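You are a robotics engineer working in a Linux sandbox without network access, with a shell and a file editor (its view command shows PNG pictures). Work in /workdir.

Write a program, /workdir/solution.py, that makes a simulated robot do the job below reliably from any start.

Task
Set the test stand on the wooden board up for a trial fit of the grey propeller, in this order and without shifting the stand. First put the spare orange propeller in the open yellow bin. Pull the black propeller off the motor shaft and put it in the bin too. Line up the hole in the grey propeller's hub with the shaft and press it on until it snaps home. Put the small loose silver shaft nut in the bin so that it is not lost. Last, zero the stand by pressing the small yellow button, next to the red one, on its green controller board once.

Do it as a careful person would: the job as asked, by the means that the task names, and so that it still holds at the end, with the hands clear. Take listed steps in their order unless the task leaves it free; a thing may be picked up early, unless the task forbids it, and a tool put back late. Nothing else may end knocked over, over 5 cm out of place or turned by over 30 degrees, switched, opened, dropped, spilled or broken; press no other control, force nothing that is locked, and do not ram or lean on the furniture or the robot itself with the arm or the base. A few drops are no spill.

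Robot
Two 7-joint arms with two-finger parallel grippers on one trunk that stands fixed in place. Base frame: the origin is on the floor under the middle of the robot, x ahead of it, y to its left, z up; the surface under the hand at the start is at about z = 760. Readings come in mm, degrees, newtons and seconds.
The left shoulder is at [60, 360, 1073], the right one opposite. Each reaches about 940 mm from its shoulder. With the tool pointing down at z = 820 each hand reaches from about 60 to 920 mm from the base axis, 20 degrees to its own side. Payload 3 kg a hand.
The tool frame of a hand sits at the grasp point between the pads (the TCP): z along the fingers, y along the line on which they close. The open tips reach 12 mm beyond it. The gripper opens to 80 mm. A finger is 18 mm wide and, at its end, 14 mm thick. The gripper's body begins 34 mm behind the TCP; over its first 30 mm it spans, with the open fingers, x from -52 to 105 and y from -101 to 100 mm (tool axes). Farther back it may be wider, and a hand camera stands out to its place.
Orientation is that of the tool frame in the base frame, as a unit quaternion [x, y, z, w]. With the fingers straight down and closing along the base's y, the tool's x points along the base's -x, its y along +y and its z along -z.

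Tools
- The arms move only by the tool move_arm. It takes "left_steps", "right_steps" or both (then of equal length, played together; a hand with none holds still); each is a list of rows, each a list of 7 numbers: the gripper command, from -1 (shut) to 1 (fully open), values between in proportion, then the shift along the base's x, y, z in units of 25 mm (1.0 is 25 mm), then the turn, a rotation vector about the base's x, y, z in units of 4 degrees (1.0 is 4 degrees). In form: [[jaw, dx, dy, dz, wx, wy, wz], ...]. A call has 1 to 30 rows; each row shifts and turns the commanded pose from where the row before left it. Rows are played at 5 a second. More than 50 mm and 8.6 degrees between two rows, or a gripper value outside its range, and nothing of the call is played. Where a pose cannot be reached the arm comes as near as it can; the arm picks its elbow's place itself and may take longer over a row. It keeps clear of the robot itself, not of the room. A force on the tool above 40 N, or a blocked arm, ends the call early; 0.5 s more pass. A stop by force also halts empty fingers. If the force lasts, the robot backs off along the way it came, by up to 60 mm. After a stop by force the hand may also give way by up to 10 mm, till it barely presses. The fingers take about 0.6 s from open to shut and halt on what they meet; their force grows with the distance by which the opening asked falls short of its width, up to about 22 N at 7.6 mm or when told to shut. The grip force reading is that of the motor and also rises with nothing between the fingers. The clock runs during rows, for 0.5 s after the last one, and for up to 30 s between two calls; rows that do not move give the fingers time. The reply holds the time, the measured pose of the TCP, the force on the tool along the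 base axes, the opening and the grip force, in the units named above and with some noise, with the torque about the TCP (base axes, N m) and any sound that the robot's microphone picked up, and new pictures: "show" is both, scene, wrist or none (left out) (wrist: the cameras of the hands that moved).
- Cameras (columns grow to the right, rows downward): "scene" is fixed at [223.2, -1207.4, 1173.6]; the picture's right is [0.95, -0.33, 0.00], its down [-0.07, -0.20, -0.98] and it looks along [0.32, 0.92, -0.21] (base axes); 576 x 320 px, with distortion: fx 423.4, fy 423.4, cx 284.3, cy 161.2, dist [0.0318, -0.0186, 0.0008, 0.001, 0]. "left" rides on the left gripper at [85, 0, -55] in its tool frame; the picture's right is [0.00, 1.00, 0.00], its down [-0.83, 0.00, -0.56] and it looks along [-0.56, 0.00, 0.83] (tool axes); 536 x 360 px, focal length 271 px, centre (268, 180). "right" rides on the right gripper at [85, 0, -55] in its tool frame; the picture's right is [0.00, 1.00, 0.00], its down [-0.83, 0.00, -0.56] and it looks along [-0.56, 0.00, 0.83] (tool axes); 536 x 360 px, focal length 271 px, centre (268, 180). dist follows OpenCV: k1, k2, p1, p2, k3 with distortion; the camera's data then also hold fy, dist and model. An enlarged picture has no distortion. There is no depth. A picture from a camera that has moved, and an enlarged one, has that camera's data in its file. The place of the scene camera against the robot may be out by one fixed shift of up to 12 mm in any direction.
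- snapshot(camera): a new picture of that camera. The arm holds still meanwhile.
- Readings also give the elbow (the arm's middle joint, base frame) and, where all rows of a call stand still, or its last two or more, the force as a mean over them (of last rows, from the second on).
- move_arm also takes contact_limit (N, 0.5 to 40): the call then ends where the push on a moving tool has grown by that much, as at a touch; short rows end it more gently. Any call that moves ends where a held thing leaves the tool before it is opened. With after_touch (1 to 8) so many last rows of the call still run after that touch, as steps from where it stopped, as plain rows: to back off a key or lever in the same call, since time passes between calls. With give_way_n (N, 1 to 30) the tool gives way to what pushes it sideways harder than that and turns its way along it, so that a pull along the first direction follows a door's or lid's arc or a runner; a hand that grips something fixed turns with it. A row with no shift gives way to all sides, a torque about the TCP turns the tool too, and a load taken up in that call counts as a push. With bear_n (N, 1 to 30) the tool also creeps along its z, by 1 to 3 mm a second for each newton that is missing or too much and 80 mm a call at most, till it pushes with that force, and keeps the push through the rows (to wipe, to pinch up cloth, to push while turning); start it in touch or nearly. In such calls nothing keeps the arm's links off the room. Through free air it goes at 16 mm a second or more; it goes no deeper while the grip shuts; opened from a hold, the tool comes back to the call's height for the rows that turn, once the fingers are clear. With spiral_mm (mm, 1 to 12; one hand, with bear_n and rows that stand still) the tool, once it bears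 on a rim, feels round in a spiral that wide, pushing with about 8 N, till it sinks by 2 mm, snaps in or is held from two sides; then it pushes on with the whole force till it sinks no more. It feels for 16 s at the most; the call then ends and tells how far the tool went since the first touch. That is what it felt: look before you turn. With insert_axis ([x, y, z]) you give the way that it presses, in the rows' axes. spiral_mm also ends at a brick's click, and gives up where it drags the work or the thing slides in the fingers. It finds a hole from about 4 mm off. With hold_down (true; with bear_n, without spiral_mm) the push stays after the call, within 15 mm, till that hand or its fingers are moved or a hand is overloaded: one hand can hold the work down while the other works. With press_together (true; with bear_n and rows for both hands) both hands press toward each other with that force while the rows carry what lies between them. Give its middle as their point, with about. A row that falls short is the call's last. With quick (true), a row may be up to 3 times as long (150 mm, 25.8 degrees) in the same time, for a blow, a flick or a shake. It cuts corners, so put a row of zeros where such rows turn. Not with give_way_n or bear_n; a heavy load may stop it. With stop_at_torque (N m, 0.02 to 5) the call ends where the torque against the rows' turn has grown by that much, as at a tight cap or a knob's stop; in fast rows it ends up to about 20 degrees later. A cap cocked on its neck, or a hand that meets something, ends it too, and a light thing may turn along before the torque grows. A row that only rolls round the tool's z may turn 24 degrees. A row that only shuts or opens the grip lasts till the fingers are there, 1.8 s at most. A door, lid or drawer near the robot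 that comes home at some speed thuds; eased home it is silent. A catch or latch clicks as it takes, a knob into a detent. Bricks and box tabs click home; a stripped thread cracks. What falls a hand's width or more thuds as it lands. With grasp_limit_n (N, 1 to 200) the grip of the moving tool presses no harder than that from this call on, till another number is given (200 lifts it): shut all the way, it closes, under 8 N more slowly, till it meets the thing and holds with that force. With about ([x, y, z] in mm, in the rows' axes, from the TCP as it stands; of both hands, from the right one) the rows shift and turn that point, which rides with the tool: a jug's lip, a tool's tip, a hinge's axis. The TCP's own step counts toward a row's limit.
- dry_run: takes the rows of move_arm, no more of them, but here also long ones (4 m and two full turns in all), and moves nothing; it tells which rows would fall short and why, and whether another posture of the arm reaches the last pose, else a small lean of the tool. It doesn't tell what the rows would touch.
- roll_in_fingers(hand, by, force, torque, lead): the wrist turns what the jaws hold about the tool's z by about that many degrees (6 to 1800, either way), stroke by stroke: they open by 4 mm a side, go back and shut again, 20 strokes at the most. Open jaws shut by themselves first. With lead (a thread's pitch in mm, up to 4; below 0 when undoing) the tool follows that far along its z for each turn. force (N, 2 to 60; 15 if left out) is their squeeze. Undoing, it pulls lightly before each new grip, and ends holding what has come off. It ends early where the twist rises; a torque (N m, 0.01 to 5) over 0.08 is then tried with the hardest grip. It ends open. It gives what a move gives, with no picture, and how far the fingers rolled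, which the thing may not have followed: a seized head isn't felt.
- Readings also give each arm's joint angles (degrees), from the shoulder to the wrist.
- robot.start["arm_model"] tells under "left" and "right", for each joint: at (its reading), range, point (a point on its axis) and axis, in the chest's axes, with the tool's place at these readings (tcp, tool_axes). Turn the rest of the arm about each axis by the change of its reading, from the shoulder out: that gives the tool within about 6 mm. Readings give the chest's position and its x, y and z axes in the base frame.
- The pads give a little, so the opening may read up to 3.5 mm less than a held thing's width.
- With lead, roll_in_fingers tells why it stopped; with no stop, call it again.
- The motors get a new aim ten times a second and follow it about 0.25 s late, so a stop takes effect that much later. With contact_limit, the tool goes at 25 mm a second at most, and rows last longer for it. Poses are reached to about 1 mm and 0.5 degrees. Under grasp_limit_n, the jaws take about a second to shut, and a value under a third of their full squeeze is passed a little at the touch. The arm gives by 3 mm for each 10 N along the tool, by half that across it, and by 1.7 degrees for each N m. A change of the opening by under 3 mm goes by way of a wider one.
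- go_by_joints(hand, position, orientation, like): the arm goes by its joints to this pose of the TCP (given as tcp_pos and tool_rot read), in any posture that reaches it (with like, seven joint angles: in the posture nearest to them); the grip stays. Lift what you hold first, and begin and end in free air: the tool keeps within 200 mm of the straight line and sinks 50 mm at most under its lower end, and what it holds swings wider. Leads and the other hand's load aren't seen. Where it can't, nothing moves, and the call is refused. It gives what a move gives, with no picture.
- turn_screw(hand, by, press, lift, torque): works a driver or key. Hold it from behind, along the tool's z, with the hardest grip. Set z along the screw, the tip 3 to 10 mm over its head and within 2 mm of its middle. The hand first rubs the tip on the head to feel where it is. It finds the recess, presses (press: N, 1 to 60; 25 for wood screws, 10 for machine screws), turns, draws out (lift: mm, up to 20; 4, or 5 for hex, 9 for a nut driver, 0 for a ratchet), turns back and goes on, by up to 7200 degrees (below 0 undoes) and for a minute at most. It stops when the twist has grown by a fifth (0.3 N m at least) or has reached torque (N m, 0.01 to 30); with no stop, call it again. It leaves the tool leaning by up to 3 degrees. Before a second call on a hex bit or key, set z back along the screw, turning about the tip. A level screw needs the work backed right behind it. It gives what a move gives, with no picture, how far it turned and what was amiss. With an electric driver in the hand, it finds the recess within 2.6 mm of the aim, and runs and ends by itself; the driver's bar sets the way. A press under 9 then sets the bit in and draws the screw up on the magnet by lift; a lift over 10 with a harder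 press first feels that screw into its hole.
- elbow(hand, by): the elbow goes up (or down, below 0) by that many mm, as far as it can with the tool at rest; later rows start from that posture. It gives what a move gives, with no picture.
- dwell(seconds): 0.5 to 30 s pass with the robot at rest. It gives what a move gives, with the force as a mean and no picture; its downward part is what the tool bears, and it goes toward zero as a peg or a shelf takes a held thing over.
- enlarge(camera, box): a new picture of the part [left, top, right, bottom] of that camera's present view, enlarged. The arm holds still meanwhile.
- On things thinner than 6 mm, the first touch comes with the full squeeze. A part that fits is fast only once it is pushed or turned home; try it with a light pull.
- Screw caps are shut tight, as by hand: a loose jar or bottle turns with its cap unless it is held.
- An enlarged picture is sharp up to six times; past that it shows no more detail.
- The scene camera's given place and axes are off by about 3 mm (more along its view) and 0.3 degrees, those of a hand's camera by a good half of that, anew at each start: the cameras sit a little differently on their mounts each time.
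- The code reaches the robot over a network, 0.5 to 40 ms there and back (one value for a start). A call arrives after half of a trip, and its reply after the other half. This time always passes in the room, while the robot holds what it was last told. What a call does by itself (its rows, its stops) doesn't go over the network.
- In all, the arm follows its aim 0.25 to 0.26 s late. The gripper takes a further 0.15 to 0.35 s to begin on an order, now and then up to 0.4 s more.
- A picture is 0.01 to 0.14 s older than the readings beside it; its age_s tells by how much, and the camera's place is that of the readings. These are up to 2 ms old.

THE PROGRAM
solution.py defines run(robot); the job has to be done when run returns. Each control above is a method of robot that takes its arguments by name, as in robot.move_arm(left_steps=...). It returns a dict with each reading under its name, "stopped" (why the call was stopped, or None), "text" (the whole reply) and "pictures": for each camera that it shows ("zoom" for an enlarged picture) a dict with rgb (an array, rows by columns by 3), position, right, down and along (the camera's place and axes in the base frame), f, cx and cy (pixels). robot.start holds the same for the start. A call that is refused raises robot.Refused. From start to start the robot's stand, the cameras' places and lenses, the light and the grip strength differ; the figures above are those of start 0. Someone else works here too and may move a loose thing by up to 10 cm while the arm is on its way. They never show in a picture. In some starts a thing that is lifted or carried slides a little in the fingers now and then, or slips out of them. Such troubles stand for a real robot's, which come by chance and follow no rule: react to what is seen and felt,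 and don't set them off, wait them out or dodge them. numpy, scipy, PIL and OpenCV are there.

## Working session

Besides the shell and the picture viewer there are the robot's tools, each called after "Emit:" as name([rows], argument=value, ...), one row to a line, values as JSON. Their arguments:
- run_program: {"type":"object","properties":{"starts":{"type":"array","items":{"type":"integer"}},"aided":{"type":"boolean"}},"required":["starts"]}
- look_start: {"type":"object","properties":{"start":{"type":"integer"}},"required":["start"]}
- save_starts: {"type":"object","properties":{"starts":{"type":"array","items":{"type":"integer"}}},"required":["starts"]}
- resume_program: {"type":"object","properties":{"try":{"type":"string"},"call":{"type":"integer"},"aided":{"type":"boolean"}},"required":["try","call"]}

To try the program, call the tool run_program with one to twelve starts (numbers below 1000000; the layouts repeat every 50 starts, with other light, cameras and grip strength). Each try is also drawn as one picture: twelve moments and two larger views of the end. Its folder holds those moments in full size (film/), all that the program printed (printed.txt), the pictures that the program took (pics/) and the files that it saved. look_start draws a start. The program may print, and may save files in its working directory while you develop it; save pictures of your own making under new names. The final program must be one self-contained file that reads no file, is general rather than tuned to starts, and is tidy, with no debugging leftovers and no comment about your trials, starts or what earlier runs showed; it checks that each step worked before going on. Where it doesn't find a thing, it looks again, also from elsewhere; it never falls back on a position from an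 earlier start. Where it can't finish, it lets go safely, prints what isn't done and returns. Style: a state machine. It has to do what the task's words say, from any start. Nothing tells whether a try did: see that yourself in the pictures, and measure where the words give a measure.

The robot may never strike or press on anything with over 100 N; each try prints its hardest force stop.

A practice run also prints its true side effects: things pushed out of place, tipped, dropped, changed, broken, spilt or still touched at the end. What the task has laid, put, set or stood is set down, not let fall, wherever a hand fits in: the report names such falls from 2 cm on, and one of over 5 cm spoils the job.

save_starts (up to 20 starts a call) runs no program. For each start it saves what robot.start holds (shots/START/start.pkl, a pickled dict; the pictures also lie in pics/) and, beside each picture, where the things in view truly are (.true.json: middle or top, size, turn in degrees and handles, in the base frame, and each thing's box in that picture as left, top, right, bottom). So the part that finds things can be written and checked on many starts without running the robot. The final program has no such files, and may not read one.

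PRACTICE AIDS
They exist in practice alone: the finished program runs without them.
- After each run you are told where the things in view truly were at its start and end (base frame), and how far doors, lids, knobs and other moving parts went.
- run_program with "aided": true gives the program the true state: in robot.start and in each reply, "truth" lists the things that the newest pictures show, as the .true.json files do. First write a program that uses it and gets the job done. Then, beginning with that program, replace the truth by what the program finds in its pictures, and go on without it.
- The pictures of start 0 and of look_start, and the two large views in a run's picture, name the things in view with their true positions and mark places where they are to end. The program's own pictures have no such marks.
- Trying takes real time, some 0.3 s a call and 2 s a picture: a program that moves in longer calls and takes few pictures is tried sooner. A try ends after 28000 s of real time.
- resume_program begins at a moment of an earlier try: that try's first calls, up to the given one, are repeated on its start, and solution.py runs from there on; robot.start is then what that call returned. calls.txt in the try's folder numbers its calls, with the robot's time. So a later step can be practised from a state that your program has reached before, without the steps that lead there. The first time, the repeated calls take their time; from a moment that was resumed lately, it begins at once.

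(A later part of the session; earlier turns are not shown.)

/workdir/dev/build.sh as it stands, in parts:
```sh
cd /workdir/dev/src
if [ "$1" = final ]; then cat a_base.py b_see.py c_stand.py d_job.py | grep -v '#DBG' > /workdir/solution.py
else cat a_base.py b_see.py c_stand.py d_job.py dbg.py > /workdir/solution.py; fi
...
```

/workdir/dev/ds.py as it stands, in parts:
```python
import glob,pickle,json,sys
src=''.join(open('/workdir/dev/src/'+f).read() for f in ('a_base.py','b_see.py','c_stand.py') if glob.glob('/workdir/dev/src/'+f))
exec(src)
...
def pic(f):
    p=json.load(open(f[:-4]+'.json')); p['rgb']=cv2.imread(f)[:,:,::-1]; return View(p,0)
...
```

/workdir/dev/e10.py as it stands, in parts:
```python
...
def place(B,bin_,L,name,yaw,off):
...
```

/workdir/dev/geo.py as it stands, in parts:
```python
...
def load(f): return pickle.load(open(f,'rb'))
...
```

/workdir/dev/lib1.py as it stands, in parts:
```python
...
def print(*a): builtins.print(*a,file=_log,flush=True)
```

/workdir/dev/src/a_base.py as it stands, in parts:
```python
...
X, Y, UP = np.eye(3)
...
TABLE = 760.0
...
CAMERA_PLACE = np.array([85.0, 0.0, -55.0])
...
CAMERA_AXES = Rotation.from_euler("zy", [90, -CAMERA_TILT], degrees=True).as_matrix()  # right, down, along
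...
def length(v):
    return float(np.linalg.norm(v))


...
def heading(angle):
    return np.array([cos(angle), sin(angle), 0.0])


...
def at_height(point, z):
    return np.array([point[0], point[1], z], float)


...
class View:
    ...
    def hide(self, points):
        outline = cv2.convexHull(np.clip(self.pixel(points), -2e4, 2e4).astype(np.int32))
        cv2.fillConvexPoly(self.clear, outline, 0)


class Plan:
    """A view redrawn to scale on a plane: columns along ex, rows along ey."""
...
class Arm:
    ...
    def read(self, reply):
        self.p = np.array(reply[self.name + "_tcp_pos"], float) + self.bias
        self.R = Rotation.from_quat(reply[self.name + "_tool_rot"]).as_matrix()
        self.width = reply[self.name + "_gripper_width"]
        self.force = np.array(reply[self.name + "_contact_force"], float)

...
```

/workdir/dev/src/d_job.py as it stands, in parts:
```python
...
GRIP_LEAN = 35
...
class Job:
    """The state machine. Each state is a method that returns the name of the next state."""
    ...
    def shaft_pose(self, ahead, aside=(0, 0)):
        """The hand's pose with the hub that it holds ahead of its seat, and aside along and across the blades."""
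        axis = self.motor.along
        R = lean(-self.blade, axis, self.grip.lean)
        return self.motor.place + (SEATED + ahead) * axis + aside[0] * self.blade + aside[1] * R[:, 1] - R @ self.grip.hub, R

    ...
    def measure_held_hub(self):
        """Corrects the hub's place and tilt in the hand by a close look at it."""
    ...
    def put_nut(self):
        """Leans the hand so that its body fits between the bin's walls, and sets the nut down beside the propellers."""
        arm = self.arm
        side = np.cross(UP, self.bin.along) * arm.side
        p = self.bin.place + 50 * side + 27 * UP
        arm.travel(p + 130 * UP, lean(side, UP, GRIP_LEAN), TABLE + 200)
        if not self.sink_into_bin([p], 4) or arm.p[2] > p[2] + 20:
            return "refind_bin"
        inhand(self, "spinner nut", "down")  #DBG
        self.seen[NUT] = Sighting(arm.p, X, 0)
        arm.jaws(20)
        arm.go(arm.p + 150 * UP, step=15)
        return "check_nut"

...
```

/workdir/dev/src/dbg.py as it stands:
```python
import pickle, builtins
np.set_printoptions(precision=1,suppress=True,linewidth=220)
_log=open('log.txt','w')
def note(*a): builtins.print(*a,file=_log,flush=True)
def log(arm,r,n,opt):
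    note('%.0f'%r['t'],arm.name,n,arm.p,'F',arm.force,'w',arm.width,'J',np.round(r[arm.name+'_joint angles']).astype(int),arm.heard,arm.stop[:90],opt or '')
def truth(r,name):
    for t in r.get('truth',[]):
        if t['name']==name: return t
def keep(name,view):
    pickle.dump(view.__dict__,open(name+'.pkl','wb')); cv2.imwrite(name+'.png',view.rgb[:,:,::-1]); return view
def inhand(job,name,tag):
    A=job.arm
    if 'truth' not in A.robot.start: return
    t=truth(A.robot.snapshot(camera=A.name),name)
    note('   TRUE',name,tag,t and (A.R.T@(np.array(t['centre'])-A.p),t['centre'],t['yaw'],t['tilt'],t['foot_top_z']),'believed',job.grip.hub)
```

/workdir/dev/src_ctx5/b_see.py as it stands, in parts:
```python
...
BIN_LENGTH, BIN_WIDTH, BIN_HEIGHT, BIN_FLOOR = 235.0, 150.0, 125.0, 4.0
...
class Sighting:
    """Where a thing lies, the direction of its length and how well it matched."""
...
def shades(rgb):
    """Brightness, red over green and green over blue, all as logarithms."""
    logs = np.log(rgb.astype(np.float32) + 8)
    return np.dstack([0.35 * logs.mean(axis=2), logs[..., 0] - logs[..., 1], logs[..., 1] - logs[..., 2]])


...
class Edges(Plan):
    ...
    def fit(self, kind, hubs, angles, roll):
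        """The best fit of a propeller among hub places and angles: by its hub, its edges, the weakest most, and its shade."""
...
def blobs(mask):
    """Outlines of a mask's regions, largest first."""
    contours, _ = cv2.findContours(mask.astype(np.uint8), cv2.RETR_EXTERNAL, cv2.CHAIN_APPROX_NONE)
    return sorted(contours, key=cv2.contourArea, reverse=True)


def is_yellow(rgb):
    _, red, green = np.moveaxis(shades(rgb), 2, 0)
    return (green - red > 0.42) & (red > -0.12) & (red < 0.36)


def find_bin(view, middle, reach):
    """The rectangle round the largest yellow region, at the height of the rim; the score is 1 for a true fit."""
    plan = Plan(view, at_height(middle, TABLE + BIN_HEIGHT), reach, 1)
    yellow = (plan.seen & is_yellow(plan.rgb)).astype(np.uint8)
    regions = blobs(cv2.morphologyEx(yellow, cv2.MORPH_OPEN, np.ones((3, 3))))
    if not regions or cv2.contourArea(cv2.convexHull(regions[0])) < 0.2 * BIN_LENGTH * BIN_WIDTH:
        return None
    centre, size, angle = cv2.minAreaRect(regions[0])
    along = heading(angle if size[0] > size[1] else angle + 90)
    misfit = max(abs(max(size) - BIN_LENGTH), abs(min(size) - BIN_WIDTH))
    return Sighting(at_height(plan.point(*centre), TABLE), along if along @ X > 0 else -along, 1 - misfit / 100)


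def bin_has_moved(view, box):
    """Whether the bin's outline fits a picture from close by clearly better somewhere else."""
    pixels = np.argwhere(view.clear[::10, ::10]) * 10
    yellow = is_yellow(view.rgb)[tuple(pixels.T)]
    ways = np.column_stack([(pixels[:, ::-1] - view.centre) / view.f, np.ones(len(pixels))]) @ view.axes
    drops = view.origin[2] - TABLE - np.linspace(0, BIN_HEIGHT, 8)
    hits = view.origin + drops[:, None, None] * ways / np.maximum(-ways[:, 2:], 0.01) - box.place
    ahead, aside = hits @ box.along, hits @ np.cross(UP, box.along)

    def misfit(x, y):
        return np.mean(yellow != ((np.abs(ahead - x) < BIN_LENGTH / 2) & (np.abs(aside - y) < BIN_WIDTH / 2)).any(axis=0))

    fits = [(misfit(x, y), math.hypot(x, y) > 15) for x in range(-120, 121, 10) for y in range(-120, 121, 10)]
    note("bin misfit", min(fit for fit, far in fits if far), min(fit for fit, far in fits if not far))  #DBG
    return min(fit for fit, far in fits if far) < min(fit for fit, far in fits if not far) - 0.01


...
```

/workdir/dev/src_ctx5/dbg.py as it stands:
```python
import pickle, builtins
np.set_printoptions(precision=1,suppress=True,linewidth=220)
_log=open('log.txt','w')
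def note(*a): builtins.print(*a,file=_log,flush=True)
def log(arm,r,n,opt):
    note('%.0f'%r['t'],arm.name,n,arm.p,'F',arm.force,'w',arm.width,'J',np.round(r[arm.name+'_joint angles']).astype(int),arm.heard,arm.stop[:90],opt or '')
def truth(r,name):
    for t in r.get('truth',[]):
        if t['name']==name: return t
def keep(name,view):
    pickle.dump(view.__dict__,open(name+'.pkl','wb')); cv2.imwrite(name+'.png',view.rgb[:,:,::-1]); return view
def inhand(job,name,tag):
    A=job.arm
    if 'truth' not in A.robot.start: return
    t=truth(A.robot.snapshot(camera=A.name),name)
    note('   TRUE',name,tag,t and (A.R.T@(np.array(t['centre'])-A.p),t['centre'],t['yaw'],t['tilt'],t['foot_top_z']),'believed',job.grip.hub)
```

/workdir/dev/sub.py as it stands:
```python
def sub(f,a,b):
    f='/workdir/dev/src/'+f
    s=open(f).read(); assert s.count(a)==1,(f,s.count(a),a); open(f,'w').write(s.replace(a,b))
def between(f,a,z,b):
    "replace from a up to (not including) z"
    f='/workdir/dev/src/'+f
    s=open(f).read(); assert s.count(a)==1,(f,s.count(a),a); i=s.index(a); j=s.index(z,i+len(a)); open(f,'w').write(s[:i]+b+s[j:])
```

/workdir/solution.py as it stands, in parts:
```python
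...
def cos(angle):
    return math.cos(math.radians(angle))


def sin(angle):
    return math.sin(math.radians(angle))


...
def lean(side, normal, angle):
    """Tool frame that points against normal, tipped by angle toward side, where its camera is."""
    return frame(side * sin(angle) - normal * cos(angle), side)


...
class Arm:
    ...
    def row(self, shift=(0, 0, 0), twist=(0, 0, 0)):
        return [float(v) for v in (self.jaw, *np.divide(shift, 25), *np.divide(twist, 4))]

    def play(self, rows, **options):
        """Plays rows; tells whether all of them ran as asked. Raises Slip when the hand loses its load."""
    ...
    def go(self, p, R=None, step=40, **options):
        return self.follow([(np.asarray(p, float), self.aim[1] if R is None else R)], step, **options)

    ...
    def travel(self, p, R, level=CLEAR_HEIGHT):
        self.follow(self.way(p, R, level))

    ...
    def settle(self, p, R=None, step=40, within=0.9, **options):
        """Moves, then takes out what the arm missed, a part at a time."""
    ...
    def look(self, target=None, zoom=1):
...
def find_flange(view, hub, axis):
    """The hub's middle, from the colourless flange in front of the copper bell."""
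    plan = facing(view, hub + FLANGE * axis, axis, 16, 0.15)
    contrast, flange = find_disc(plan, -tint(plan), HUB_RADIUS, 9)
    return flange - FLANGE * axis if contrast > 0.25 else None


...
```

View /workdir/dev/m.png

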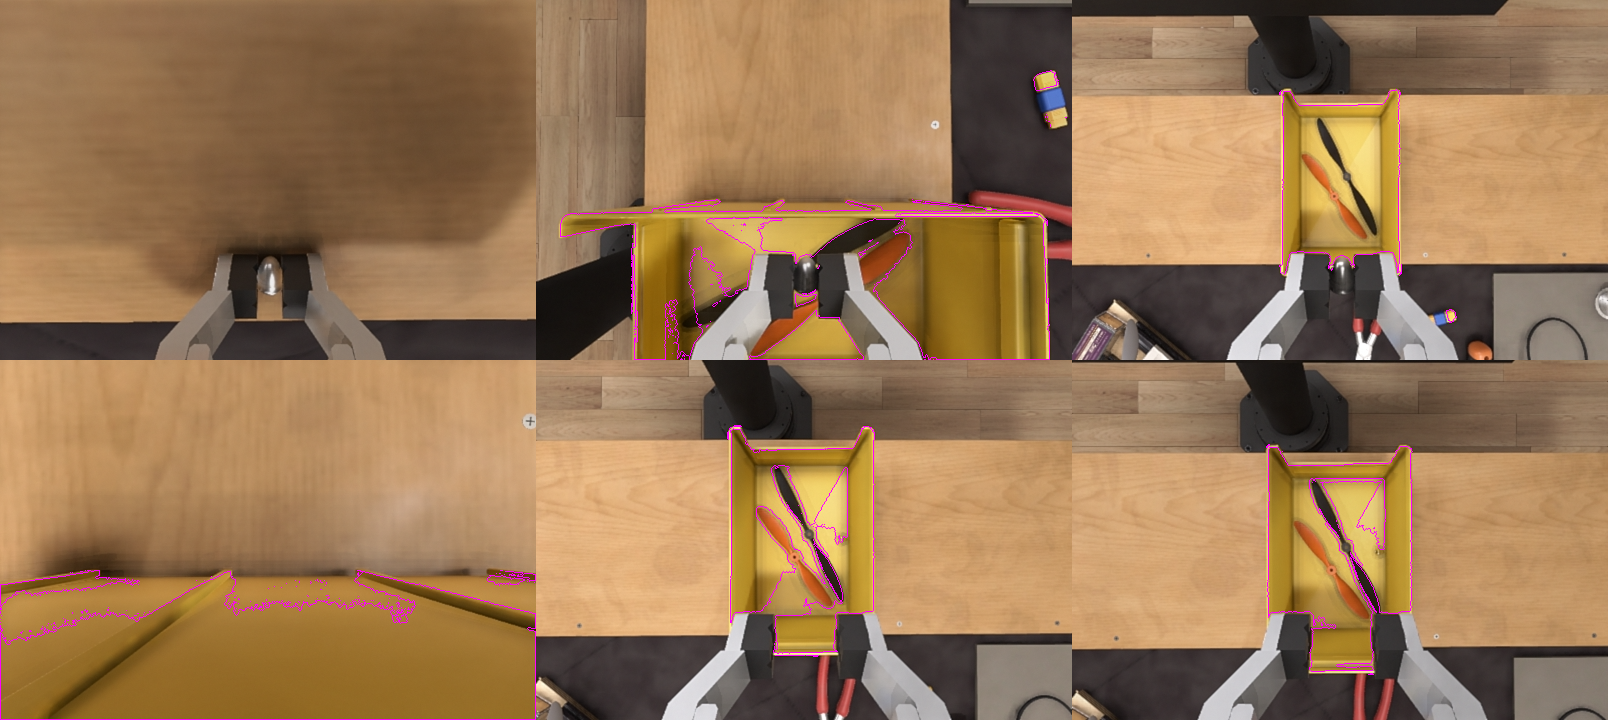

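```bash
cd /workdir; cat > dev/b1.py <<'EOF'
exec(open('/workdir/dev/ds.py').read())
import os
def note(*a): pass
# all overhead pictures that show the bin from 400-460
rows=[]
for d in sorted(glob.glob('/workdir/runs/0[23]*_start*')):
    best=None
    for f in sorted(glob.glob(d+'/pics/*_left.png')):
        j=json.load(open(f[:-4]+'.json'))
        if abs(j['position'][2]-1160)<8 and j['along'][2]<-0.99 and j['position'][1]>120: best=f
    if not best: continue
    v=pic(best); o=at_height(v.origin,TABLE)
    fl=Plan(v,o+4*UP,300,2); s=shades(fl.rgb); q=s[...,2]-s[...,1]
    floor=(np.abs(fl.y)<55)&(fl.x>-80)&(fl.x<70)&(s[...,1]<0.3)&(s[...,0]>1.6)
    wood=(np.abs(fl.y)>135)&(np.abs(fl.x)<100)
    rows.append(best)
    print(best[14:],'floor',np.percentile(q[floor],[3,25,75]),'red',np.percentile(s[...,1][floor],[3,97]),'wood',np.percentile(q[wood],[50,99,99.9]),'red',np.percentile(s[...,1][wood],[1,99]))
pickle.dump(rows,open('/tmp/binpics.pkl','wb'))
EOF
python dev/b1.py
```

```text
023_start10/pics/040_left.png floor [0.39 0.47 0.51] red [0.11 0.21] wood [0.1  0.13 0.14] red [0.02 0.27]
024_start11/pics/040_left.png floor [0.55 0.59 0.63] red [-0.    0.22] wood [0.17 0.21 0.22] red [0.02 0.25]
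024_start13/pics/040_left.png floor [0.47 0.52 0.58] red [0.11 0.27] wood [0.15 0.18 0.19] red [0.07 0.32]
024_start14/pics/040_left.png floor [0.42 0.46 0.52] red [-0.01  0.22] wood [0.2  0.22 0.23] red [0.03 0.26]
024_start15/pics/040_left.png floor [0.42 0.44 0.5 ] red [0.01 0.21] wood [0.15 0.17 0.17] red [-0.    0.22]
024_start16/pics/039_left.png floor [0.61 0.63 0.7 ] red [0.16 0.27] wood [0.14 0.17 0.18] red [0.07 0.31]
024_start19/pics/040_left.png floor [0.51 0.57 0.6 ] red [0.09 0.18] wood [0.12 0.15 0.16] red [-0.01  0.24]
024_start24/pics/040_left.png floor [0.53 0.57 0.6 ] red [0.03 0.14] wood [0.17 0.2  0.21] red [-0.06  0.19]
024_start32/pics/040_left.png floor [0.5  0.52 0.55] red [0.07 0.24] wood [0.15 0.18 0.19] red [0.02 0.26]
024_start40/pics/040_left.png floor [0.61 0.66 0.68] red [0.03 0.19] wood [0.14 0.17 0.18] red [-0.01  0.24]
024_start42/pics/040_left.png floor [0.46 0.52 0.57] red [0.03 0.19] wood [0.15 0.18 0.19] red [0.   0.24]
025_start0/pics/121_left.png floor [0.44 0.59 0.65] red [0.06 0.27] wood [0.17 0.2  0.21] red [0.05 0.31]
026_start11/pics/116_left.png floor [0.43 0.6  0.65] red [-0.    0.25] wood [0.18 0.21 0.22] red [0.01 0.26]
027_start11/pics/116_left.png floor [0.44 0.61 0.66] red [0.   0.26] wood [0.17 0.2  0.21] red [0.02 0.26]
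027_start42/pics/115_left.png floor [0.42 0.51 0.57] red [0.05 0.23] wood [0.15 0.18 0.19] red [-0.    0.25]
028_start11/pics/116_left.png floor [0.44 0.61 0.65] red [-0.    0.25] wood [0.18 0.21 0.22] red [0.01 0.26]
028_start2/pics/121_left.png floor [0.29 0.38 0.49] red [0.08 0.24] wood [0.12 0.16 0.17] red [0.02 0.27]
030_start1/pics/124_left.png floor [0.47 0.6  0.63] red [0.04 0.28] wood [0.14 0.2  0.21] red [0.1  0.33]
030_start3/pics/150_left.png floor [0.34 0.43 0.47] red [0.06 0.26] wood [0.1  0.13 0.13] red [0.04 0.27]
030_start4/pics/071_left.png floor [0.49 0.59 0.62] red [0.04 0.29] wood [0.12 0.15 0.16] red [0.06 0.3 ]
030_start5/pics/111_left.png floor [0.38 0.47 0.53] red [0.06 0.22] wood [0.12 0.15 0.16] red [-0.02  0.22]
030_start6/pics/111_left.png floor [0.45 0.56 0.63] red [0.15 0.23] wood [0.09 0.12 0.13] red [0.01 0.26]
030_start7/pics/117_left.png floor [0.46 0.52 0.56] red [0.07 0.27] wood [0.11 0.14 0.14] red [0.05 0.28]
031_start1/pics/015_left.png floor [0.65 0.67 0.71] red [-0.    0.28] wood [0.19 0.25 0.25] red [0.09 0.32]
031_start3/pics/015_left.png floor [0.45 0.49 0.52] red [0.01 0.24] wood [0.11 0.17 0.17] red [0.04 0.27]
032_start1/pics/015_left.png floor [0.65 0.67 0.71] red [-0.    0.28] wood [0.19 0.25 0.25] red [0.09 0.32]
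032_start3/pics/015_left.png floor [0.45 0.49 0.52] red [0.01 0.24] wood [0.11 0.17 0.17] red [0.04 0.27]
033_start10/pics/082_left.png floor [0.34 0.44 0.48] red [0.12 0.23] wood [0.1  0.12 0.13] red [0.04 0.27]
033_start12/pics/125_left.png floor [0.49 0.54 0.58] red [0.11 0.24] wood [0.15 0.18 0.19] red [0.01 0.26]
033_start13/pics/236_left.png floor [0.42 0.5  0.56] red [0.11 0.28] wood [0.15 0.18 0.18] red [0.08 0.32]
033_start14/pics/118_left.png floor [0.41 0.46 0.52] red [-0.01  0.21] wood [0.19 0.22 0.23] red [0.04 0.41]
033_start8/pics/112_left.png floor [0.55 0.59 0.64] red [0.12 0.25] wood [0.13 0.16 0.17] red [0.02 0.27]
033_start9/pics/118_left.png floor [0.46 0.52 0.56] red [0.07 0.24] wood [0.14 0.17 0.25] red [0.06 0.62]
034_start10/pics/234_left.png floor [0.35 0.44 0.5 ] red [0.11 0.21] wood [0.1  0.13 0.14] red [0.22 0.27]
034_start3/pics/225_left.png floor [0.36 0.43 0.47] red [0.06 0.25] wood [0.11 0.13 0.14] red [0.18 0.27]
034_start8/pics/237_left.png floor [0.44 0.55 0.59] red [0.1  0.25] wood [0.12 0.15 0.16] red [0.21 0.26]
034_start9/pics/210_left.png floor [0.32 0.5  0.58] red [0.   0.27] wood [0.18 0.22 0.23] red [0.14 0.29]
```

```bash
cd /workdir; cat > /tmp/ed1.py <<'EOF'
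exec(open('/workdir/dev/sub.py').read())
F='b_see.py'
between(F,'def is_yellow(rgb):','    along = heading(angle if size[0]','''def yellow_regions(rgb, seen):
    """Outlines of the yellow regions, largest first and without the small ones."""
    _, red, green = np.moveaxis(shades(rgb), 2, 0)
    yellow = (green - red > 0.34) & (red > -0.12) & (red < 0.36) & seen
    regions = blobs(cv2.morphologyEx(yellow.astype(np.uint8), cv2.MORPH_OPEN, np.ones((3, 3))))
    return [region for region in regions if cv2.contourArea(region) >= 0.03 * cv2.contourArea(regions[0])]


def find_bin(view, middle, reach):
    """The rectangle round the bin's yellow, at the height of the rim; the score is 1 for a true fit."""
    plan = Plan(view, at_height(middle, TABLE + BIN_HEIGHT), reach, 1)
    outline, *others = yellow_regions(plan.rgb, plan.seen) or [None]
    if outline is None or cv2.contourArea(cv2.convexHull(outline)) < 0.2 * BIN_LENGTH * BIN_WIDTH:
        return None
    for region in others:
        joined = np.vstack([outline, region])
        if all(np.sort(cv2.minAreaRect(joined)[1]) < [BIN_WIDTH + 15, BIN_LENGTH + 15]):
            outline = joined
    centre, size, angle = cv2.minAreaRect(outline)
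''')
sub(F,'''    pixels = np.argwhere(view.clear[::10, ::10]) * 10
    yellow = is_yellow(view.rgb)[tuple(pixels.T)]
''','''    regions = yellow_regions(view.rgb, view.clear > 0)
    if not regions:
        return True
    pixels = np.argwhere(view.clear[::10, ::10]) * 10
    yellow = cv2.fillConvexPoly(np.zeros_like(view.clear), cv2.convexHull(np.vstack(regions)), 1)[tuple(pixels.T)] > 0
''')
EOF
python /tmp/ed1.py; cat > dev/b2.py <<'EOF'
exec(open('/workdir/dev/ds.py').read())
import re
L=[]
def note(*a): L.append(a)
def fingers(v,w):
    R=v.axes.T@CAMERA_AXES.T; p=v.origin-R@CAMERA_PLACE
    for side in (-1, 1):
        gap = w / 2 - 1.5
        for near, far, outer in ((13, -9, 15), (-9, -45, 30)):
            corners = [[x, side * (gap + y), z] for x in (-10, 10) for y, z in ((0, near), (15, near), (0, far), (outer, far))]
            v.hide(p + np.array(corners) @ R.T)
    return v
if sys.argv[1]=='a':
  for f in pickle.load(open('/tmp/binpics.pkl','rb')):
    v=pic(f); o=at_height(v.origin,TABLE)
    print(f[14:],[ (lambda b:(b.place[:2].round(),round(b.score,2)))(find_bin(fingers(pic(f),w),o,260)) for w in (80,20)])
else:
  for d,c in (('034_start9',(450,230)),('034_start10',(500,180)),('034_start3',(500,230)),('034_start8',(550,180))):
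    for f in sorted(glob.glob('/workdir/runs/'+d+'/pics/*_left.png')+glob.glob('/workdir/runs/'+d+'/pics/*_right.png')):
        v=pic(f); R=v.axes.T@CAMERA_AXES.T; p=v.origin-R@CAMERA_PLACE
        if 900<p[2]<1015 and length(p[:2]-c)<100:
            fingers(v,5); r=[]
            for s in ((0,0),(6,6),(-6,-6),(30,0),(-30,0),(0,30),(0,-30)):
                bin_has_moved(v,Sighting(np.array([c[0]+s[0],c[1]+s[1],760.]),X,1)); r.append(L[-1][1]-L[-1][2])
            print(f[14:],p.round(),np.array(r))
EOF
python dev/b2.py a | sed 's/array//g' | cut -c1-120; python dev/b2.py b
```

```text
023_start10/pics/040_left.png [(([500., 181.]), 0.96), (([499., 181.]), 0.94)]
024_start11/pics/040_left.png [(([549., 229.]), 0.98), (([548., 229.]), 0.98)]
024_start13/pics/040_left.png [(([448., 231.]), 0.97), (([448., 231.]), 0.97)]
024_start14/pics/040_left.png [(([500., 179.]), 0.98), (([500., 179.]), 0.98)]
024_start15/pics/040_left.png [(([496., 229.]), 0.98), (([496., 229.]), 0.98)]
024_start16/pics/039_left.png [(([547., 180.]), 0.95), (([547., 180.]), 0.95)]
024_start19/pics/040_left.png [(([548., 226.]), 0.97), (([548., 226.]), 0.97)]
024_start24/pics/040_left.png [(([502., 180.]), 0.99), (([501., 180.]), 0.98)]
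024_start32/pics/040_left.png [(([399., 229.]), 0.95), (([398., 229.]), 0.95)]
024_start40/pics/040_left.png [(([550., 230.]), 0.98), (([550., 230.]), 0.98)]
024_start42/pics/040_left.png [(([401., 225.]), 0.98), (([400., 225.]), 0.98)]
025_start0/pics/121_left.png [(([550., 179.]), 0.96), (([550., 179.]), 0.96)]
026_start11/pics/116_left.png [(([550., 230.]), 0.98), (([550., 230.]), 0.98)]
027_start11/pics/116_left.png [(([550., 230.]), 0.98), (([549., 230.]), 0.98)]
027_start42/pics/115_left.png [(([400., 226.]), 0.97), (([400., 226.]), 0.97)]
028_start11/pics/116_left.png [(([552., 231.]), 0.99), (([552., 231.]), 0.98)]
028_start2/pics/121_left.png [(([500., 180.]), 0.99), (([500., 180.]), 0.99)]
030_start1/pics/124_left.png [(([448., 228.]), 0.97), (([448., 228.]), 0.97)]
030_start3/pics/150_left.png [(([498., 229.]), 0.98), (([498., 229.]), 0.98)]
030_start4/pics/071_left.png [(([548., 179.]), 0.97), (([547., 179.]), 0.96)]
030_start5/pics/111_left.png [(([450., 229.]), 0.98), (([450., 229.]), 0.98)]
030_start6/pics/111_left.png [(([502., 178.]), 0.97), (([502., 178.]), 0.97)]
030_start7/pics/117_left.png [(([497., 228.]), 0.99), (([497., 228.]), 0.99)]
031_start1/pics/015_left.png [(([450., 229.]), 0.98), (([448., 229.]), 0.99)]
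031_start3/pics/015_left.png [(([500., 228.]), 0.99), (([500., 228.]), 0.98)]
032_start1/pics/015_left.png [(([448., 229.]), 0.98), (([448., 229.]), 0.97)]
032_start3/pics/015_left.png [(([502., 229.]), 0.98), (([501., 229.]), 0.96)]
033_start10/pics/082_left.png [(([450., 138.]), 0.95), (([450., 138.]), 0.95)]
033_start12/pics/125_left.png [(([549., 182.]), 0.98), (([549., 182.]), 0.99)]
033_start13/pics/236_left.png [(([447., 231.]), 0.97), (([447., 231.]), 0.97)]
033_start14/pics/118_left.png [(([500., 180.]), 0.99), (([499., 180.]), 0.99)]
033_start8/pics/112_left.png [(([545., 181.]), 0.98), (([545., 181.]), 0.97)]
033_start9/pics/118_left.png [(([455., 303.]), 0.98), (([455., 303.]), 0.98)]
034_start10/pics/234_left.png [(([499., 182.]), 0.97), (([499., 182.]), 0.97)]
034_start3/pics/225_left.png [(([497., 227.]), 0.98), (([497., 227.]), 0.98)]
034_start8/pics/237_left.png [(([546., 181.]), 0.97), (([546., 181.]), 0.97)]
034_start9/pics/210_left.png [(([449., 230.]), 0.99), (([449., 230.]), 0.99)]
034_start9/pics/076_left.png [ 509.  253. 1011.] [ 0.03  0.02  0.01 -0.03 -0.03 -0.07 -0.06]
034_start9/pics/078_left.png [510. 252. 911.] [ 0.07  0.04  0.04 -0.08 -0.07 -0.15 -0.11]
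034_start9/pics/123_right.png [ 371.  194. 1007.] [ 0.02  0.02  0.01 -0.02 -0.03 -0.05 -0.04]
034_start9/pics/125_right.png [374. 198. 911.] [ 0.05  0.04  0.03 -0.05 -0.07 -0.08 -0.1 ]
034_start9/pics/189_left.png [448. 277. 919.] [ 0.    0.   -0.01  0.   -0.06 -0.09 -0.06]
034_start9/pics/196_left.png [448. 281. 915.] [ 0.    0.   -0.01 -0.   -0.07 -0.07 -0.07]
034_start10/pics/069_left.png [ 557.  203. 1011.] [ 0.02  0.01  0.03 -0.04 -0.02 -0.06 -0.06]
034_start10/pics/071_left.png [557. 203. 910.] [ 0.04  0.02  0.06 -0.09 -0.04 -0.13 -0.1 ]
034_start10/pics/116_right.png [ 421.  145. 1010.] [ 0.01  0.02  0.01 -0.01 -0.03 -0.04 -0.04]
034_start10/pics/118_right.png [421. 145. 908.] [ 0.03  0.04  0.01 -0.03 -0.07 -0.06 -0.1 ]
034_start10/pics/181_left.png [499. 230. 917.] [ 0.    0.   -0.01 -0.   -0.04 -0.1  -0.06]
034_start10/pics/188_left.png [499. 230. 918.] [ 0.    0.   -0.01 -0.   -0.04 -0.09 -0.06]
034_start3/pics/072_left.png [ 557.  250. 1011.] [ 0.02  0.01  0.03 -0.03 -0.02 -0.06 -0.05]
034_start3/pics/074_left.png [557. 250. 910.] [ 0.04  0.03  0.07 -0.09 -0.04 -0.15 -0.08]
034_start3/pics/140_left.png [ 573.  256. 1011.] [ 0.01  0.    0.02 -0.04 -0.01 -0.06 -0.03]
034_start3/pics/142_left.png [574. 255. 910.] [ 0.02  0.01  0.05 -0.09 -0.02 -0.13 -0.05]
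034_start3/pics/198_left.png [495. 277. 916.] [ 0.    0.    0.   -0.   -0.04 -0.1  -0.03]
034_start3/pics/205_left.png [494. 277. 919.] [ 0.    0.01  0.   -0.   -0.04 -0.09 -0.03]
034_start8/pics/072_left.png [ 605.  203. 1010.] [ 0.02  0.02  0.02 -0.03 -0.02 -0.06 -0.06]
034_start8/pics/074_left.png [606. 203. 911.] [ 0.05  0.04  0.06 -0.09 -0.05 -0.15 -0.11]
034_start8/pics/116_right.png [ 469.  148. 1010.] [ 0.01  0.02  0.01 -0.01 -0.03 -0.04 -0.05]
034_start8/pics/119_right.png [471. 146. 910.] [ 0.03  0.04  0.01 -0.03 -0.08 -0.06 -0.1 ]
034_start8/pics/217_left.png [546. 230. 916.] [ 0.    0.   -0.01 -0.   -0.06 -0.09 -0.06]
034_start8/pics/223_left.png [543. 232. 917.] [-0.    0.01 -0.01  0.   -0.05 -0.08 -0.06]
```

```bash
cd /workdir; cat > /tmp/ed1.py <<'EOF'
exec(open('/workdir/dev/sub.py').read())
sub('b_see.py','if not far) - 0.01\n','if not far) - 0.015\n')
sub('d_job.py','arm.travel(p + 130 * UP, lean(side, UP, GRIP_LEAN), TABLE + 200)','arm.travel(p + 190 * UP, lean(side, UP, GRIP_LEAN), TABLE + 200)')
sub('dbg.py',"arm.stop[:90],opt or '')","arm.stop[:90],opt or '')\n    if 'spiral_mm' in opt: note('   TEXT',[l for l in r['text'].splitlines() if ':' not in l[:26] or 'heard' in l or 'stopped' in l or 'note' in l])")
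EOF
python /tmp/ed1.py; cat > dev/t_ins.py <<'EOF'


import random
def run(robot):
    job=Job(robot)
    def fit(self):
        arm, axis = self.arm, self.motor.along
        arm.travel(*self.shaft_pose(70, (38, 25)), TABLE + 170)
        self.motor.place = find_flange(arm.look(self.motor.place, 3), self.motor.place, axis)
        arm.go(*self.shaft_pose(30), step=10)
        self.measure_held_hub()
        def lat():
            p,R=self.shaft_pose(0); d=arm.p-p
            return np.array([d@self.blade,d@R[:,1],d@axis])
        def attempt(off,**o):
            arm.go(*self.shaft_pose(22),step=6)
            arm.settle(*self.shaft_pose(17.5,off),step=6,within=0.5)
            a=lat(); t0=robot.dwell(seconds=0.5)['t']
            arm.play([arm.row()]*o.pop('n',5),**o)
            h=arm.heard; b=lat(); t1=robot.dwell(seconds=0.5)['t']
            note('EXP',o.get('spiral_mm'),o.get('bear_n'),'from',a,'to',b,'%.1fs'%(t1-t0),h,arm.force)
            arm.go(arm.p+(25-b[2])*axis,step=3)
        ax=[float(v) for v in -axis]
        rnd=random.Random(1)
        for k in range(14):
            r=[0,0,1,1,1,1,1.7,1.7,1.7,1.7,2.5,2.5,2.5,2.5][k]; a=rnd.uniform(0,360)
            attempt((r*cos(a),r*sin(a)),bear_n=4,spiral_mm=3,insert_axis=ax)
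            if k%4==3: arm.go(*self.shaft_pose(30)); self.measure_held_hub()
        for k in range(14):
            r=[0,0,.6,.6,.6,.6,1.2,1.2,1.2,1.2,1.8,1.8,1.8,1.8][k]; a=k*90+20
            arm.go(*self.shaft_pose(22),step=6)
            arm.settle(*self.shaft_pose(17.5,(r*cos(a),r*sin(a))),step=6,within=0.5)
            a=lat()
            arm.go(arm.p-9*axis,step=0.7,contact_limit=2)
            note('PUSH from',a,'to',lat(),arm.heard,arm.force)
            arm.go(arm.p+(25-lat()[2])*axis,step=3)
        return 'finish'
    Job.fit_propeller=fit
    job.run()
EOF
bash dev/build.sh; cat dev/t_ins.py >> solution.py
```

```text
1508 /workdir/solution.py
```

Emit:
run_program(starts=[8,5], aided=true)

```text
start 8: the program ran to its end; ended at 731 s after 408 calls; force stops 0; side effects: black propeller was let fall 4 cm into its place; picture: runs/035_start8/film.png
truly, at the start (base frame, mm): orange propeller middle [550.0, -270.0, 765.0], turned -90.0 degrees; parts bin middle [550.0, 180.0, 822.0], turned -90.0 degrees; motor bell middle [827.0, -113.0, 874.0], turned to 0.0 degrees (shut 0.0, open 360.0); black propeller middle [811.0, -97.0, 874.0], turned -134.0 degrees; spinner nut middle [643.0, -170.0, 765.0], turned -90.0 degrees; marker pen middle [460.0, -450.0, 769.0], turned -90.0 degrees
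truly, at the end (base frame, mm): parts bin middle [550.0, 180.0, 822.0], turned -90.0 degrees; motor bell middle [829.0, -114.0, 874.0], turned to -0.3 degrees (shut 0.0, open 360.0); spinner nut middle [643.0, -170.0, 765.0], turned -90.0 degrees; marker pen middle [460.0, -450.0, 769.0], turned -90.0 degrees; 4 mm hex key middle [730.0, -465.0, 762.0], turned -70.0 degrees
truly, parts that move: motor bell turns from 0 (shut) to 360 (open) degrees: 0 at the start, -11.1 to 17 on the way, -0.3 at the end; zero button slides from 0 (shut) to 1 (open) mm: -0 at the start, -0 to -0 on the way, -0 at the end
Not done: the grey propeller is not on the shaft; the shaft nut is not in the bin; the stand is not zeroed

start 5: the program ran to its end; ended at 676 s after 373 calls; force stops 0; side effects: black propeller was let fall 4 cm into its place; picture: runs/035_start5/film.png
truly, at the start (base frame, mm): orange propeller middle [450.0, -220.0, 765.0], turned -90.0 degrees; parts bin middle [450.0, 230.0, 822.0], turned -90.0 degrees; motor bell middle [727.0, -63.0, 874.0], turned to 0.0 degrees (shut 0.0, open 360.0); black propeller middle [711.0, -47.0, 874.0], turned -134.0 degrees; spinner nut middle [543.0, -120.0, 765.0], turned -90.0 degrees; big battery middle [730.0, -180.0, 781.0], turned 148.0 degrees; grey propeller middle [480.0, 0.0, 765.0], turned 0.0 degrees; pliers middle [685.0, 267.0, 768.0], turned -8.0 degrees
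truly, at the end (base frame, mm): parts bin middle [450.0, 230.0, 822.0], turned -90.0 degrees; motor bell middle [728.0, -63.0, 874.0], turned to 50.8 degrees (shut 0.0, open 360.0); black propeller middle [441.0, 235.0, 769.0], turned 162.0 degrees; spinner nut middle [543.0, -120.0, 765.0], turned -90.0 degrees; marker pen middle [360.0, -400.0, 769.0], turned -90.0 degrees; 4 mm hex key middle [630.0, -415.0, 762.0], turned -70.0 degrees; pliers middle [685.0, 267.0, 768.0], turned -8.0 degrees; small battery middle [685.0, -530.0, 778.0], turned 178.0 degrees; logger's USB plug middle [757.0, -399.0, 764.0], turned 96.0 degrees; big battery middle [731.0, -180.0, 781.0], turned 148.0 degrees
truly, parts that move: motor bell turns from 0 (shut) to 360 (open) degrees: 0 at the start, -0.7 to 50.8 on the way, 50.8 at the end
Not done: the grey propeller is not on the shaft; the shaft nut is not in the bin; the stand is not zeroed
```

```bash
cd /workdir; for r in 035_start8 035_start5; do grep -E "EXP|PUSH|held|TROUBLE" runs/$r/log.txt | cut -c1-170; grep TEXT runs/$r/log.txt | cut -c1-400 | sed 's/[0-9.-]\+/N/g' | sort | uniq -c; done
```

```text
held hub [-0.4  0.1  0. ] 0.5 0.6058099710768982
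228 left 5 [801.4 -88.3 875.7] F [-0.5 -1.4  0.4] w 13.1 J [  1  74  49  65  38  16 -52] heard: snap stopped in row 5 (left hand): it sank and bears again, or is held fro
   TEXT ["left joints allow a turn about the tool's z of: [200.0, -180.0]", 'the left tool went since the first touch: [11.3, -10.3, 0.1]', 'heard: snap', 'stopped in row
EXP 3 4 from [-0.  -0.2 17.2] to [0.3 0.5 0.9] 5.8s heard: snap [-0.5 -1.4  0.4]
252 left 5 [801.5 -88.1 875.8] F [ 0.3 -0.1 -0.6] w 13.1 J [  1  74  50  65  38  17 -51] heard: snap stopped in row 5 (left hand): it sank and bears again, or is held fro
   TEXT ["left joints allow a turn about the tool's z of: [200.0, -180.0]", 'the left tool went since the first touch: [11.4, -10.3, 0.6]', 'heard: snap', 'stopped in row
EXP 3 4 from [ 0.1 -0.4 17.7] to [0.5 0.6 1. ] 16.0s heard: snap [ 0.3 -0.1 -0.6]
279 left 5 [801.5 -88.1 875.8] F [-1.   0.2  1.4] w 13.1 J [  1  74  49  65  37  16 -51] heard: snap stopped in row 5 (left hand): it sank and bears again, or is held fro
   TEXT ["left joints allow a turn about the tool's z of: [200.0, -180.0]", 'the left tool went since the first touch: [12.3, -9.7, -1.2]', 'heard: snap', 'stopped in row
EXP 3 4 from [ 0.8 -1.2 17.6] to [0.5 0.6 1. ] 17.5s heard: snap [-1.   0.2  1.4]
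306 left 5 [801.5 -88.3 875.9] F [-1.  -0.5  0.8] w 13.1 J [  1  74  49  65  36  16 -50] heard: snap stopped in row 5 (left hand): it sank and bears again, or is held fro
   TEXT ["left joints allow a turn about the tool's z of: [200.0, -180.0]", 'the left tool went since the first touch: [11.0, -10.9, 0.8]', 'heard: snap', 'stopped in row
EXP 3 4 from [-0.8  0.8 17.6] to [0.5 0.4 0.9] 16.8s heard: snap [-1.  -0.5  0.8]
held hub [-0.1 -0.1  0. ] 1.0 0.5609377155548081
EXP 3 4 from [-1.  -0.5 17.6] to [-1.8  4.1 16. ] 18.3s  [-1.7  0.5  0.5]
EXP 3 4 from [-1.1  0.3 17.7] to [-2.7  2.3 15.8] 18.4s  [-5.1  3.1 -0.3]
384 left 5 [802.5 -88.6 876. ] F [-0.1  0.9  0.3] w 13.1 J [  0  75  50  64  34  17 -48] heard: snap stopped in row 5 (left hand): it sank and bears again, or is held fro
   TEXT ["left joints allow a turn about the tool's z of: [200.0, -180.0]", 'the left tool went since the first touch: [13.4, -9.1, -0.3]', 'heard: snap', 'stopped in row
EXP 3 4 from [-1.  -1.6 17.2] to [ 0.8  0.5 -0.1] 19.9s heard: snap [-0.1  0.9  0.3]
EXP 3 4 from [ 0.6 -1.1 17.5] to [-0.7  0.6 15.1] 18.5s  [-2.9  2.7 -1.2]
held hub [-0.   0.1  0. ] 1.25 0.5726105272117104
429 left 5 [802.5 -88.9 876. ] F [ 0.  -1.1  0.4] w 13.1 J [  0  75  51  64  33  17 -48] heard: snap stopped in row 5 (left hand): it sank and bears again, or is held fro
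   TEXT ["left joints allow a turn about the tool's z of: [200.0, -180.0]", 'the left tool went since the first touch: [10.9, -10.8, -0.8]', 'heard: snap', 'stopped in ro
EXP 3 4 from [ 1.8  0.7 17.5] to [ 0.7  0.4 -0.3] 7.6s heard: snap [ 0.  -1.1  0.4]
EXP 3 4 from [ 1.4  0.6 18.1] to [-1.6  2.7 14.9] 18.7s  [-3.7  2.4 -1.3]
EXP 3 4 from [ 0.9 -2.1 17.9] to [-0.7  0.5 14.8] 18.7s  [-3.7  3.3 -0.6]
EXP 3 4 from [-2.3  1.3 17. ] to [-4.3  3.6 14.3] 18.5s  [-4.1  2.6  0.1]
held hub [-0.1  0.   0. ] 1.25 0.6071804367693914
544 left 5 [803.4 -89.5 876. ] F [-0.7 -0.2  0.4] w 13.1 J [  0  76  52  64  30  17 -46] heard: snap stopped in row 5 (left hand): it sank and bears again, or is held fro
   TEXT ["left joints allow a turn about the tool's z of: [200.0, -180.0]", 'the left tool went since the first touch: [13.3, -8.4, -1.4]', 'heard: snap', 'stopped in row
EXP 3 4 from [ 0.4 -2.  17.2] to [ 0.9  0.6 -1.3] 20.0s heard: snap [-0.7 -0.2  0.4]
EXP 3 4 from [ 2.7  0.4 17.5] to [ 0.9  1.  12.5] 18.8s  [-2.6  0.2  3.9]
PUSH from [-0.2 -0.3 17.3] to [-0.4 -0.1 14.2]  [-1.1  1.3 -0.4]
PUSH from [ 0.5  0.2 18.3] to [ 1.4  0.4 14.2]  [-0.2  0.4 -0.6]
PUSH from [-0.4 -0.1 18. ] to [-0.6  0.1 14.1]  [-0.6  1.2 -0.4]
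PUSH from [ 0.1  0.1 18.4] to [ 1.6 -0.8 14.2]  [-0.2  0.   0.2]
PUSH from [ 0.1  0.  17.8] to [ 1.   0.7 14.1]  [ 0.5 -0.7 -0.4]
PUSH from [-0.7  0.8 17.4] to [ 0.1  0.8 14. ]  [-0.6  0.3 -0.6]
PUSH from [-1.2 -0.4 16.8] to [-1.3 -0.1 14. ]  [-0.5  1.   0.6]
PUSH from [ 0.8 -1.1 17.2] to [ 1.7 -0.3 14. ]  [-1.3 -0.2 -1.1]
PUSH from [ 1.5 -0.5 16.9] to [ 0.7 -0.5 14. ]  [-0.2 -0.3 -0.4]
PUSH from [-0.9  1.  16.9] to [ 0.3  0.8 14.2]  [0. 1. 0.]
PUSH from [-1.3 -1.  17.8] to [-0.5 -0.4 13.9]  [-0.9  0.5 -0.1]
PUSH from [ 0.4 -2.3 17.3] to [ 0.4 -2.  13.8]  [ 0.1 -0.2 -0.8]
PUSH from [ 1.7 -0.1 17.2] to [ 1.5 -0.6 14.2]  [ 0.2  0.6 -0.1]
PUSH from [-0.2  2.  16.8] to [-0.2  2.3 13.9]  [-0.8  0.7 -0.7]
      7    TEXT ["left joints allow a turn about the tool's z of: [N, N]", 'the left tool went since the first touch: [N, N, N]', 'heard: snap', 'stopped in row N (left hand): it sank and bears again, or is held from two sides; the commanded pose is now the measured one']
      7    TEXT ["left joints allow a turn about the tool's z of: [N, N]", 'the left tool went since the first touch: [N, N, N]']
held hub [-0.  -0.1  0. ] 0.75 0.5607784114494967
210 left 5 [704.2 -38.6 875.9] F [ 0.2  0.7 -0.4] w 13.4 J [ -5  52  42  94  87  19 -90] heard: snap stopped in row 5 (left hand): it sank and bears again, or is held fro
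   TEXT ["left joints allow a turn about the tool's z of: [120.0, -200.0]", 'the left tool went since the first touch: [10.8, -10.8, -0.4]', 'heard: snap', 'stopped in ro
EXP 3 4 from [ 0.2 -0.2 17.1] to [-0.4 -0.1 -1.5] 7.4s heard: snap [ 0.2  0.7 -0.4]
228 left 5 [703.9 -38.6 875.9] F [-1.   0.   0.6] w 13.4 J [ -5  52  42  94  87  19 -90] heard: snap stopped in row 5 (left hand): it sank and bears again, or is held fro
   TEXT ["left joints allow a turn about the tool's z of: [120.0, -200.0]", 'the left tool went since the first touch: [10.7, -11.1, -0.2]', 'heard: snap', 'stopped in ro
EXP 3 4 from [-0.2 -0.1 18. ] to [-0.6 -0.2 -1.3] 7.5s heard: snap [-1.   0.   0.6]
254 left 5 [704.2 -38.5 876. ] F [ 0.   0.5 -0.3] w 13.4 J [ -5  52  42  94  87  19 -90] heard: snap stopped in row 5 (left hand): it sank and bears again, or is held fro
   TEXT ["left joints allow a turn about the tool's z of: [120.0, -200.0]", 'the left tool went since the first touch: [11.2, -10.8, -0.6]', 'heard: snap', 'stopped in ro
EXP 3 4 from [ 0.4 -1.4 17.8] to [-0.3 -0.1 -1.5] 15.9s heard: snap [ 0.   0.5 -0.3]
278 left 5 [704.3 -38.5 876. ] F [-0.3  0.7 -0.2] w 13.4 J [ -5  52  41  94  88  20 -89] heard: snap stopped in row 5 (left hand): it sank and bears again, or is held fro
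   TEXT ["left joints allow a turn about the tool's z of: [120.0, -200.0]", 'the left tool went since the first touch: [10.8, -11.5, 1.1]', 'heard: snap', 'stopped in row
EXP 3 4 from [-0.4  1.3 17.3] to [-0.3 -0.  -1.6] 16.9s heard: snap [-0.3  0.7 -0.2]
held hub [ 0.  -0.2  0. ] 1.5 0.5463344996768751
296 left 5 [704.4 -38.4 876.1] F [-0.2  0.5 -1. ] w 13.4 J [ -4  52  41  94  87  20 -88] heard: snap stopped in row 5 (left hand): it sank and bears again, or is held fro
   TEXT ["left joints allow a turn about the tool's z of: [120.0, -200.0]", 'the left tool went since the first touch: [11.5, -10.2, 0.7]', 'heard: snap', 'stopped in row
EXP 3 4 from [-1.1 -0.3 17.2] to [-0.3 -0.2 -1.5] 6.9s heard: snap [-0.2  0.5 -1. ]
EXP 3 4 from [-0.9 -0.6 17.7] to [-2.5  1.8 13.7] 18.8s  [-4.1  2.1 -0.4]
352 left 5 [704.6 -38.6 875.9] F [ 0.4 -0.2 -0.1] w 13.4 J [ -4  52  40  94  87  22 -87] heard: snap stopped in row 5 (left hand): it sank and bears again, or is held fro
   TEXT ["left joints allow a turn about the tool's z of: [120.0, -200.0]", 'the left tool went since the first touch: [12.2, -9.5, 0.0]', 'heard: snap', 'stopped in row 
EXP 3 4 from [-0.5 -1.7 17.5] to [-0.4 -0.1 -1.8] 18.0s heard: snap [ 0.4 -0.2 -0.1]
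378 left 5 [704.2 -38.4 876.1] F [-1.1 -0.2 -0.2] w 13.4 J [ -4  51  40  94  88  20 -89] heard: snap stopped in row 5 (left hand): it sank and bears again, or is held fro
   TEXT ["left joints allow a turn about the tool's z of: [120.0, -200.0]", 'the left tool went since the first touch: [11.1, -10.4, -0.8]', 'heard: snap', 'stopped in ro
EXP 3 4 from [ 0.6 -1.5 17.6] to [-0.3 -0.3 -1.4] 16.0s heard: snap [-1.1 -0.2 -0.2]
held hub [-0.3  0.2  0. ] 2.0 0.5397669926909408
EXP 3 4 from [ 1.5  1.  17.8] to [-0.5  3.4 13.7] 18.6s  [-2.7  3.   1.2]
430 left 5 [704.5 -38.8 876.1] F [-1.1  1.2  0.7] w 13.4 J [ -3  51  39  94  87  22 -87] heard: snap stopped in row 5 (left hand): it sank and bears again, or is held fro
   TEXT ["left joints allow a turn about the tool's z of: [120.0, -200.0]", 'the left tool went since the first touch: [10.3, -11.5, -1.4]', 'heard: snap', 'stopped in ro
EXP 3 4 from [ 1.9  0.1 16.7] to [-0.2 -0.1 -1.9] 17.3s heard: snap [-1.1  1.2  0.7]
EXP 3 4 from [ 1.5 -2.8 17.5] to [-1.  -0.8 13.7] 18.8s  [-2.5  1.9  0.3]
482 left 5 [704.5 -38.9 875.8] F [-0.9  0.7  0.2] w 13.4 J [ -3  51  38  94  87  22 -86] heard: snap stopped in row 5 (left hand): it sank and bears again, or is held fro
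   TEXT ["left joints allow a turn about the tool's z of: [120.0, -200.0]", 'the left tool went since the first touch: [11.7, -9.9, 2.1]', 'heard: snap', 'stopped in row 
EXP 3 4 from [-2.2  1.3 17. ] to [-0.5  0.  -1.9] 14.9s heard: snap [-0.9  0.7  0.2]
held hub [-0.2  0.2  0. ] 3.0 0.5985262328599347
EXP 3 4 from [ 0.2 -2.1 17.5] to [-1.6  0.  13.4] 18.8s  [-3.1  1.3  0.4]
EXP 3 4 from [ 2.7 -0.3 17.4] to [-0.   0.5 12.1] 18.7s  [-3.2 -0.9  0.5]
PUSH from [-0.3  0.5 17.6] to [-0.4  0.4 13.2]  [-0.2  0.7 -0.1]
PUSH from [ 0.1 -0.1 17.3] to [-0.1  0.1 10. ]  [ 0.6  0.3 -0.2]
PUSH from [-0.4  0.1 16.7] to [-0.4 -1.3 13.4]  [ 0.2 -0.3  0.9]
PUSH from [ 0.2 -0.5 17.1] to [ 0.1 -0.6 13.1]  [ 0.2 -0.3 -0.9]
PUSH from [ 0.7  0.  17.8] to [-0.1  0.6 13.1]  [-1.2 -0.3  0.6]
PUSH from [-0.3  0.3 17.8] to [0.2 0.1 8.5]  [-0.7 -0.1  0.3]
PUSH from [-1.1 -0.3 17.1] to [-0.6 -0.4 13.3]  [ 0.5  0.1 -0.4]
PUSH from [ 0.5 -1.1 17.7] to [-0.1 -1.1 13.3]  [-1.  -0.2 -0.6]
PUSH from [ 0.9  1.  17.2] to [ 0.8  0.6 13.3]  [ 0.4  0.2 -0.2]
PUSH from [-0.3  0.9 17.4] to [-0.7  0.6 13.4]  [ 0.1  0.  -0.8]
PUSH from [-1.9 -0.7 17.4] to [-2.  -0.5 13.3]  [-0.7  0.7 -0.1]
PUSH from [ 1.  -1.9 17.9] to [-0.  -1.6 13.2]  [-0.7 -0.1  0.2]
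PUSH from [ 1.4  0.7 17.6] to [ 1.7  0.7 13.1]  [-0.3  0.3 -0.5]
PUSH from [-0.3  1.7 17.2] to [-0.7  1.8 13.4]  [-0.5  0.1 -0.9]
      9    TEXT ["left joints allow a turn about the tool's z of: [N, N]", 'the left tool went since the first touch: [N, N, N]', 'heard: snap', 'stopped in row N (left hand): it sank and bears again, or is held from two sides; the commanded pose is now the measured one']
      5    TEXT ["left joints allow a turn about the tool's z of: [N, N]", 'the left tool went since the first touch: [N, N, N]']
```

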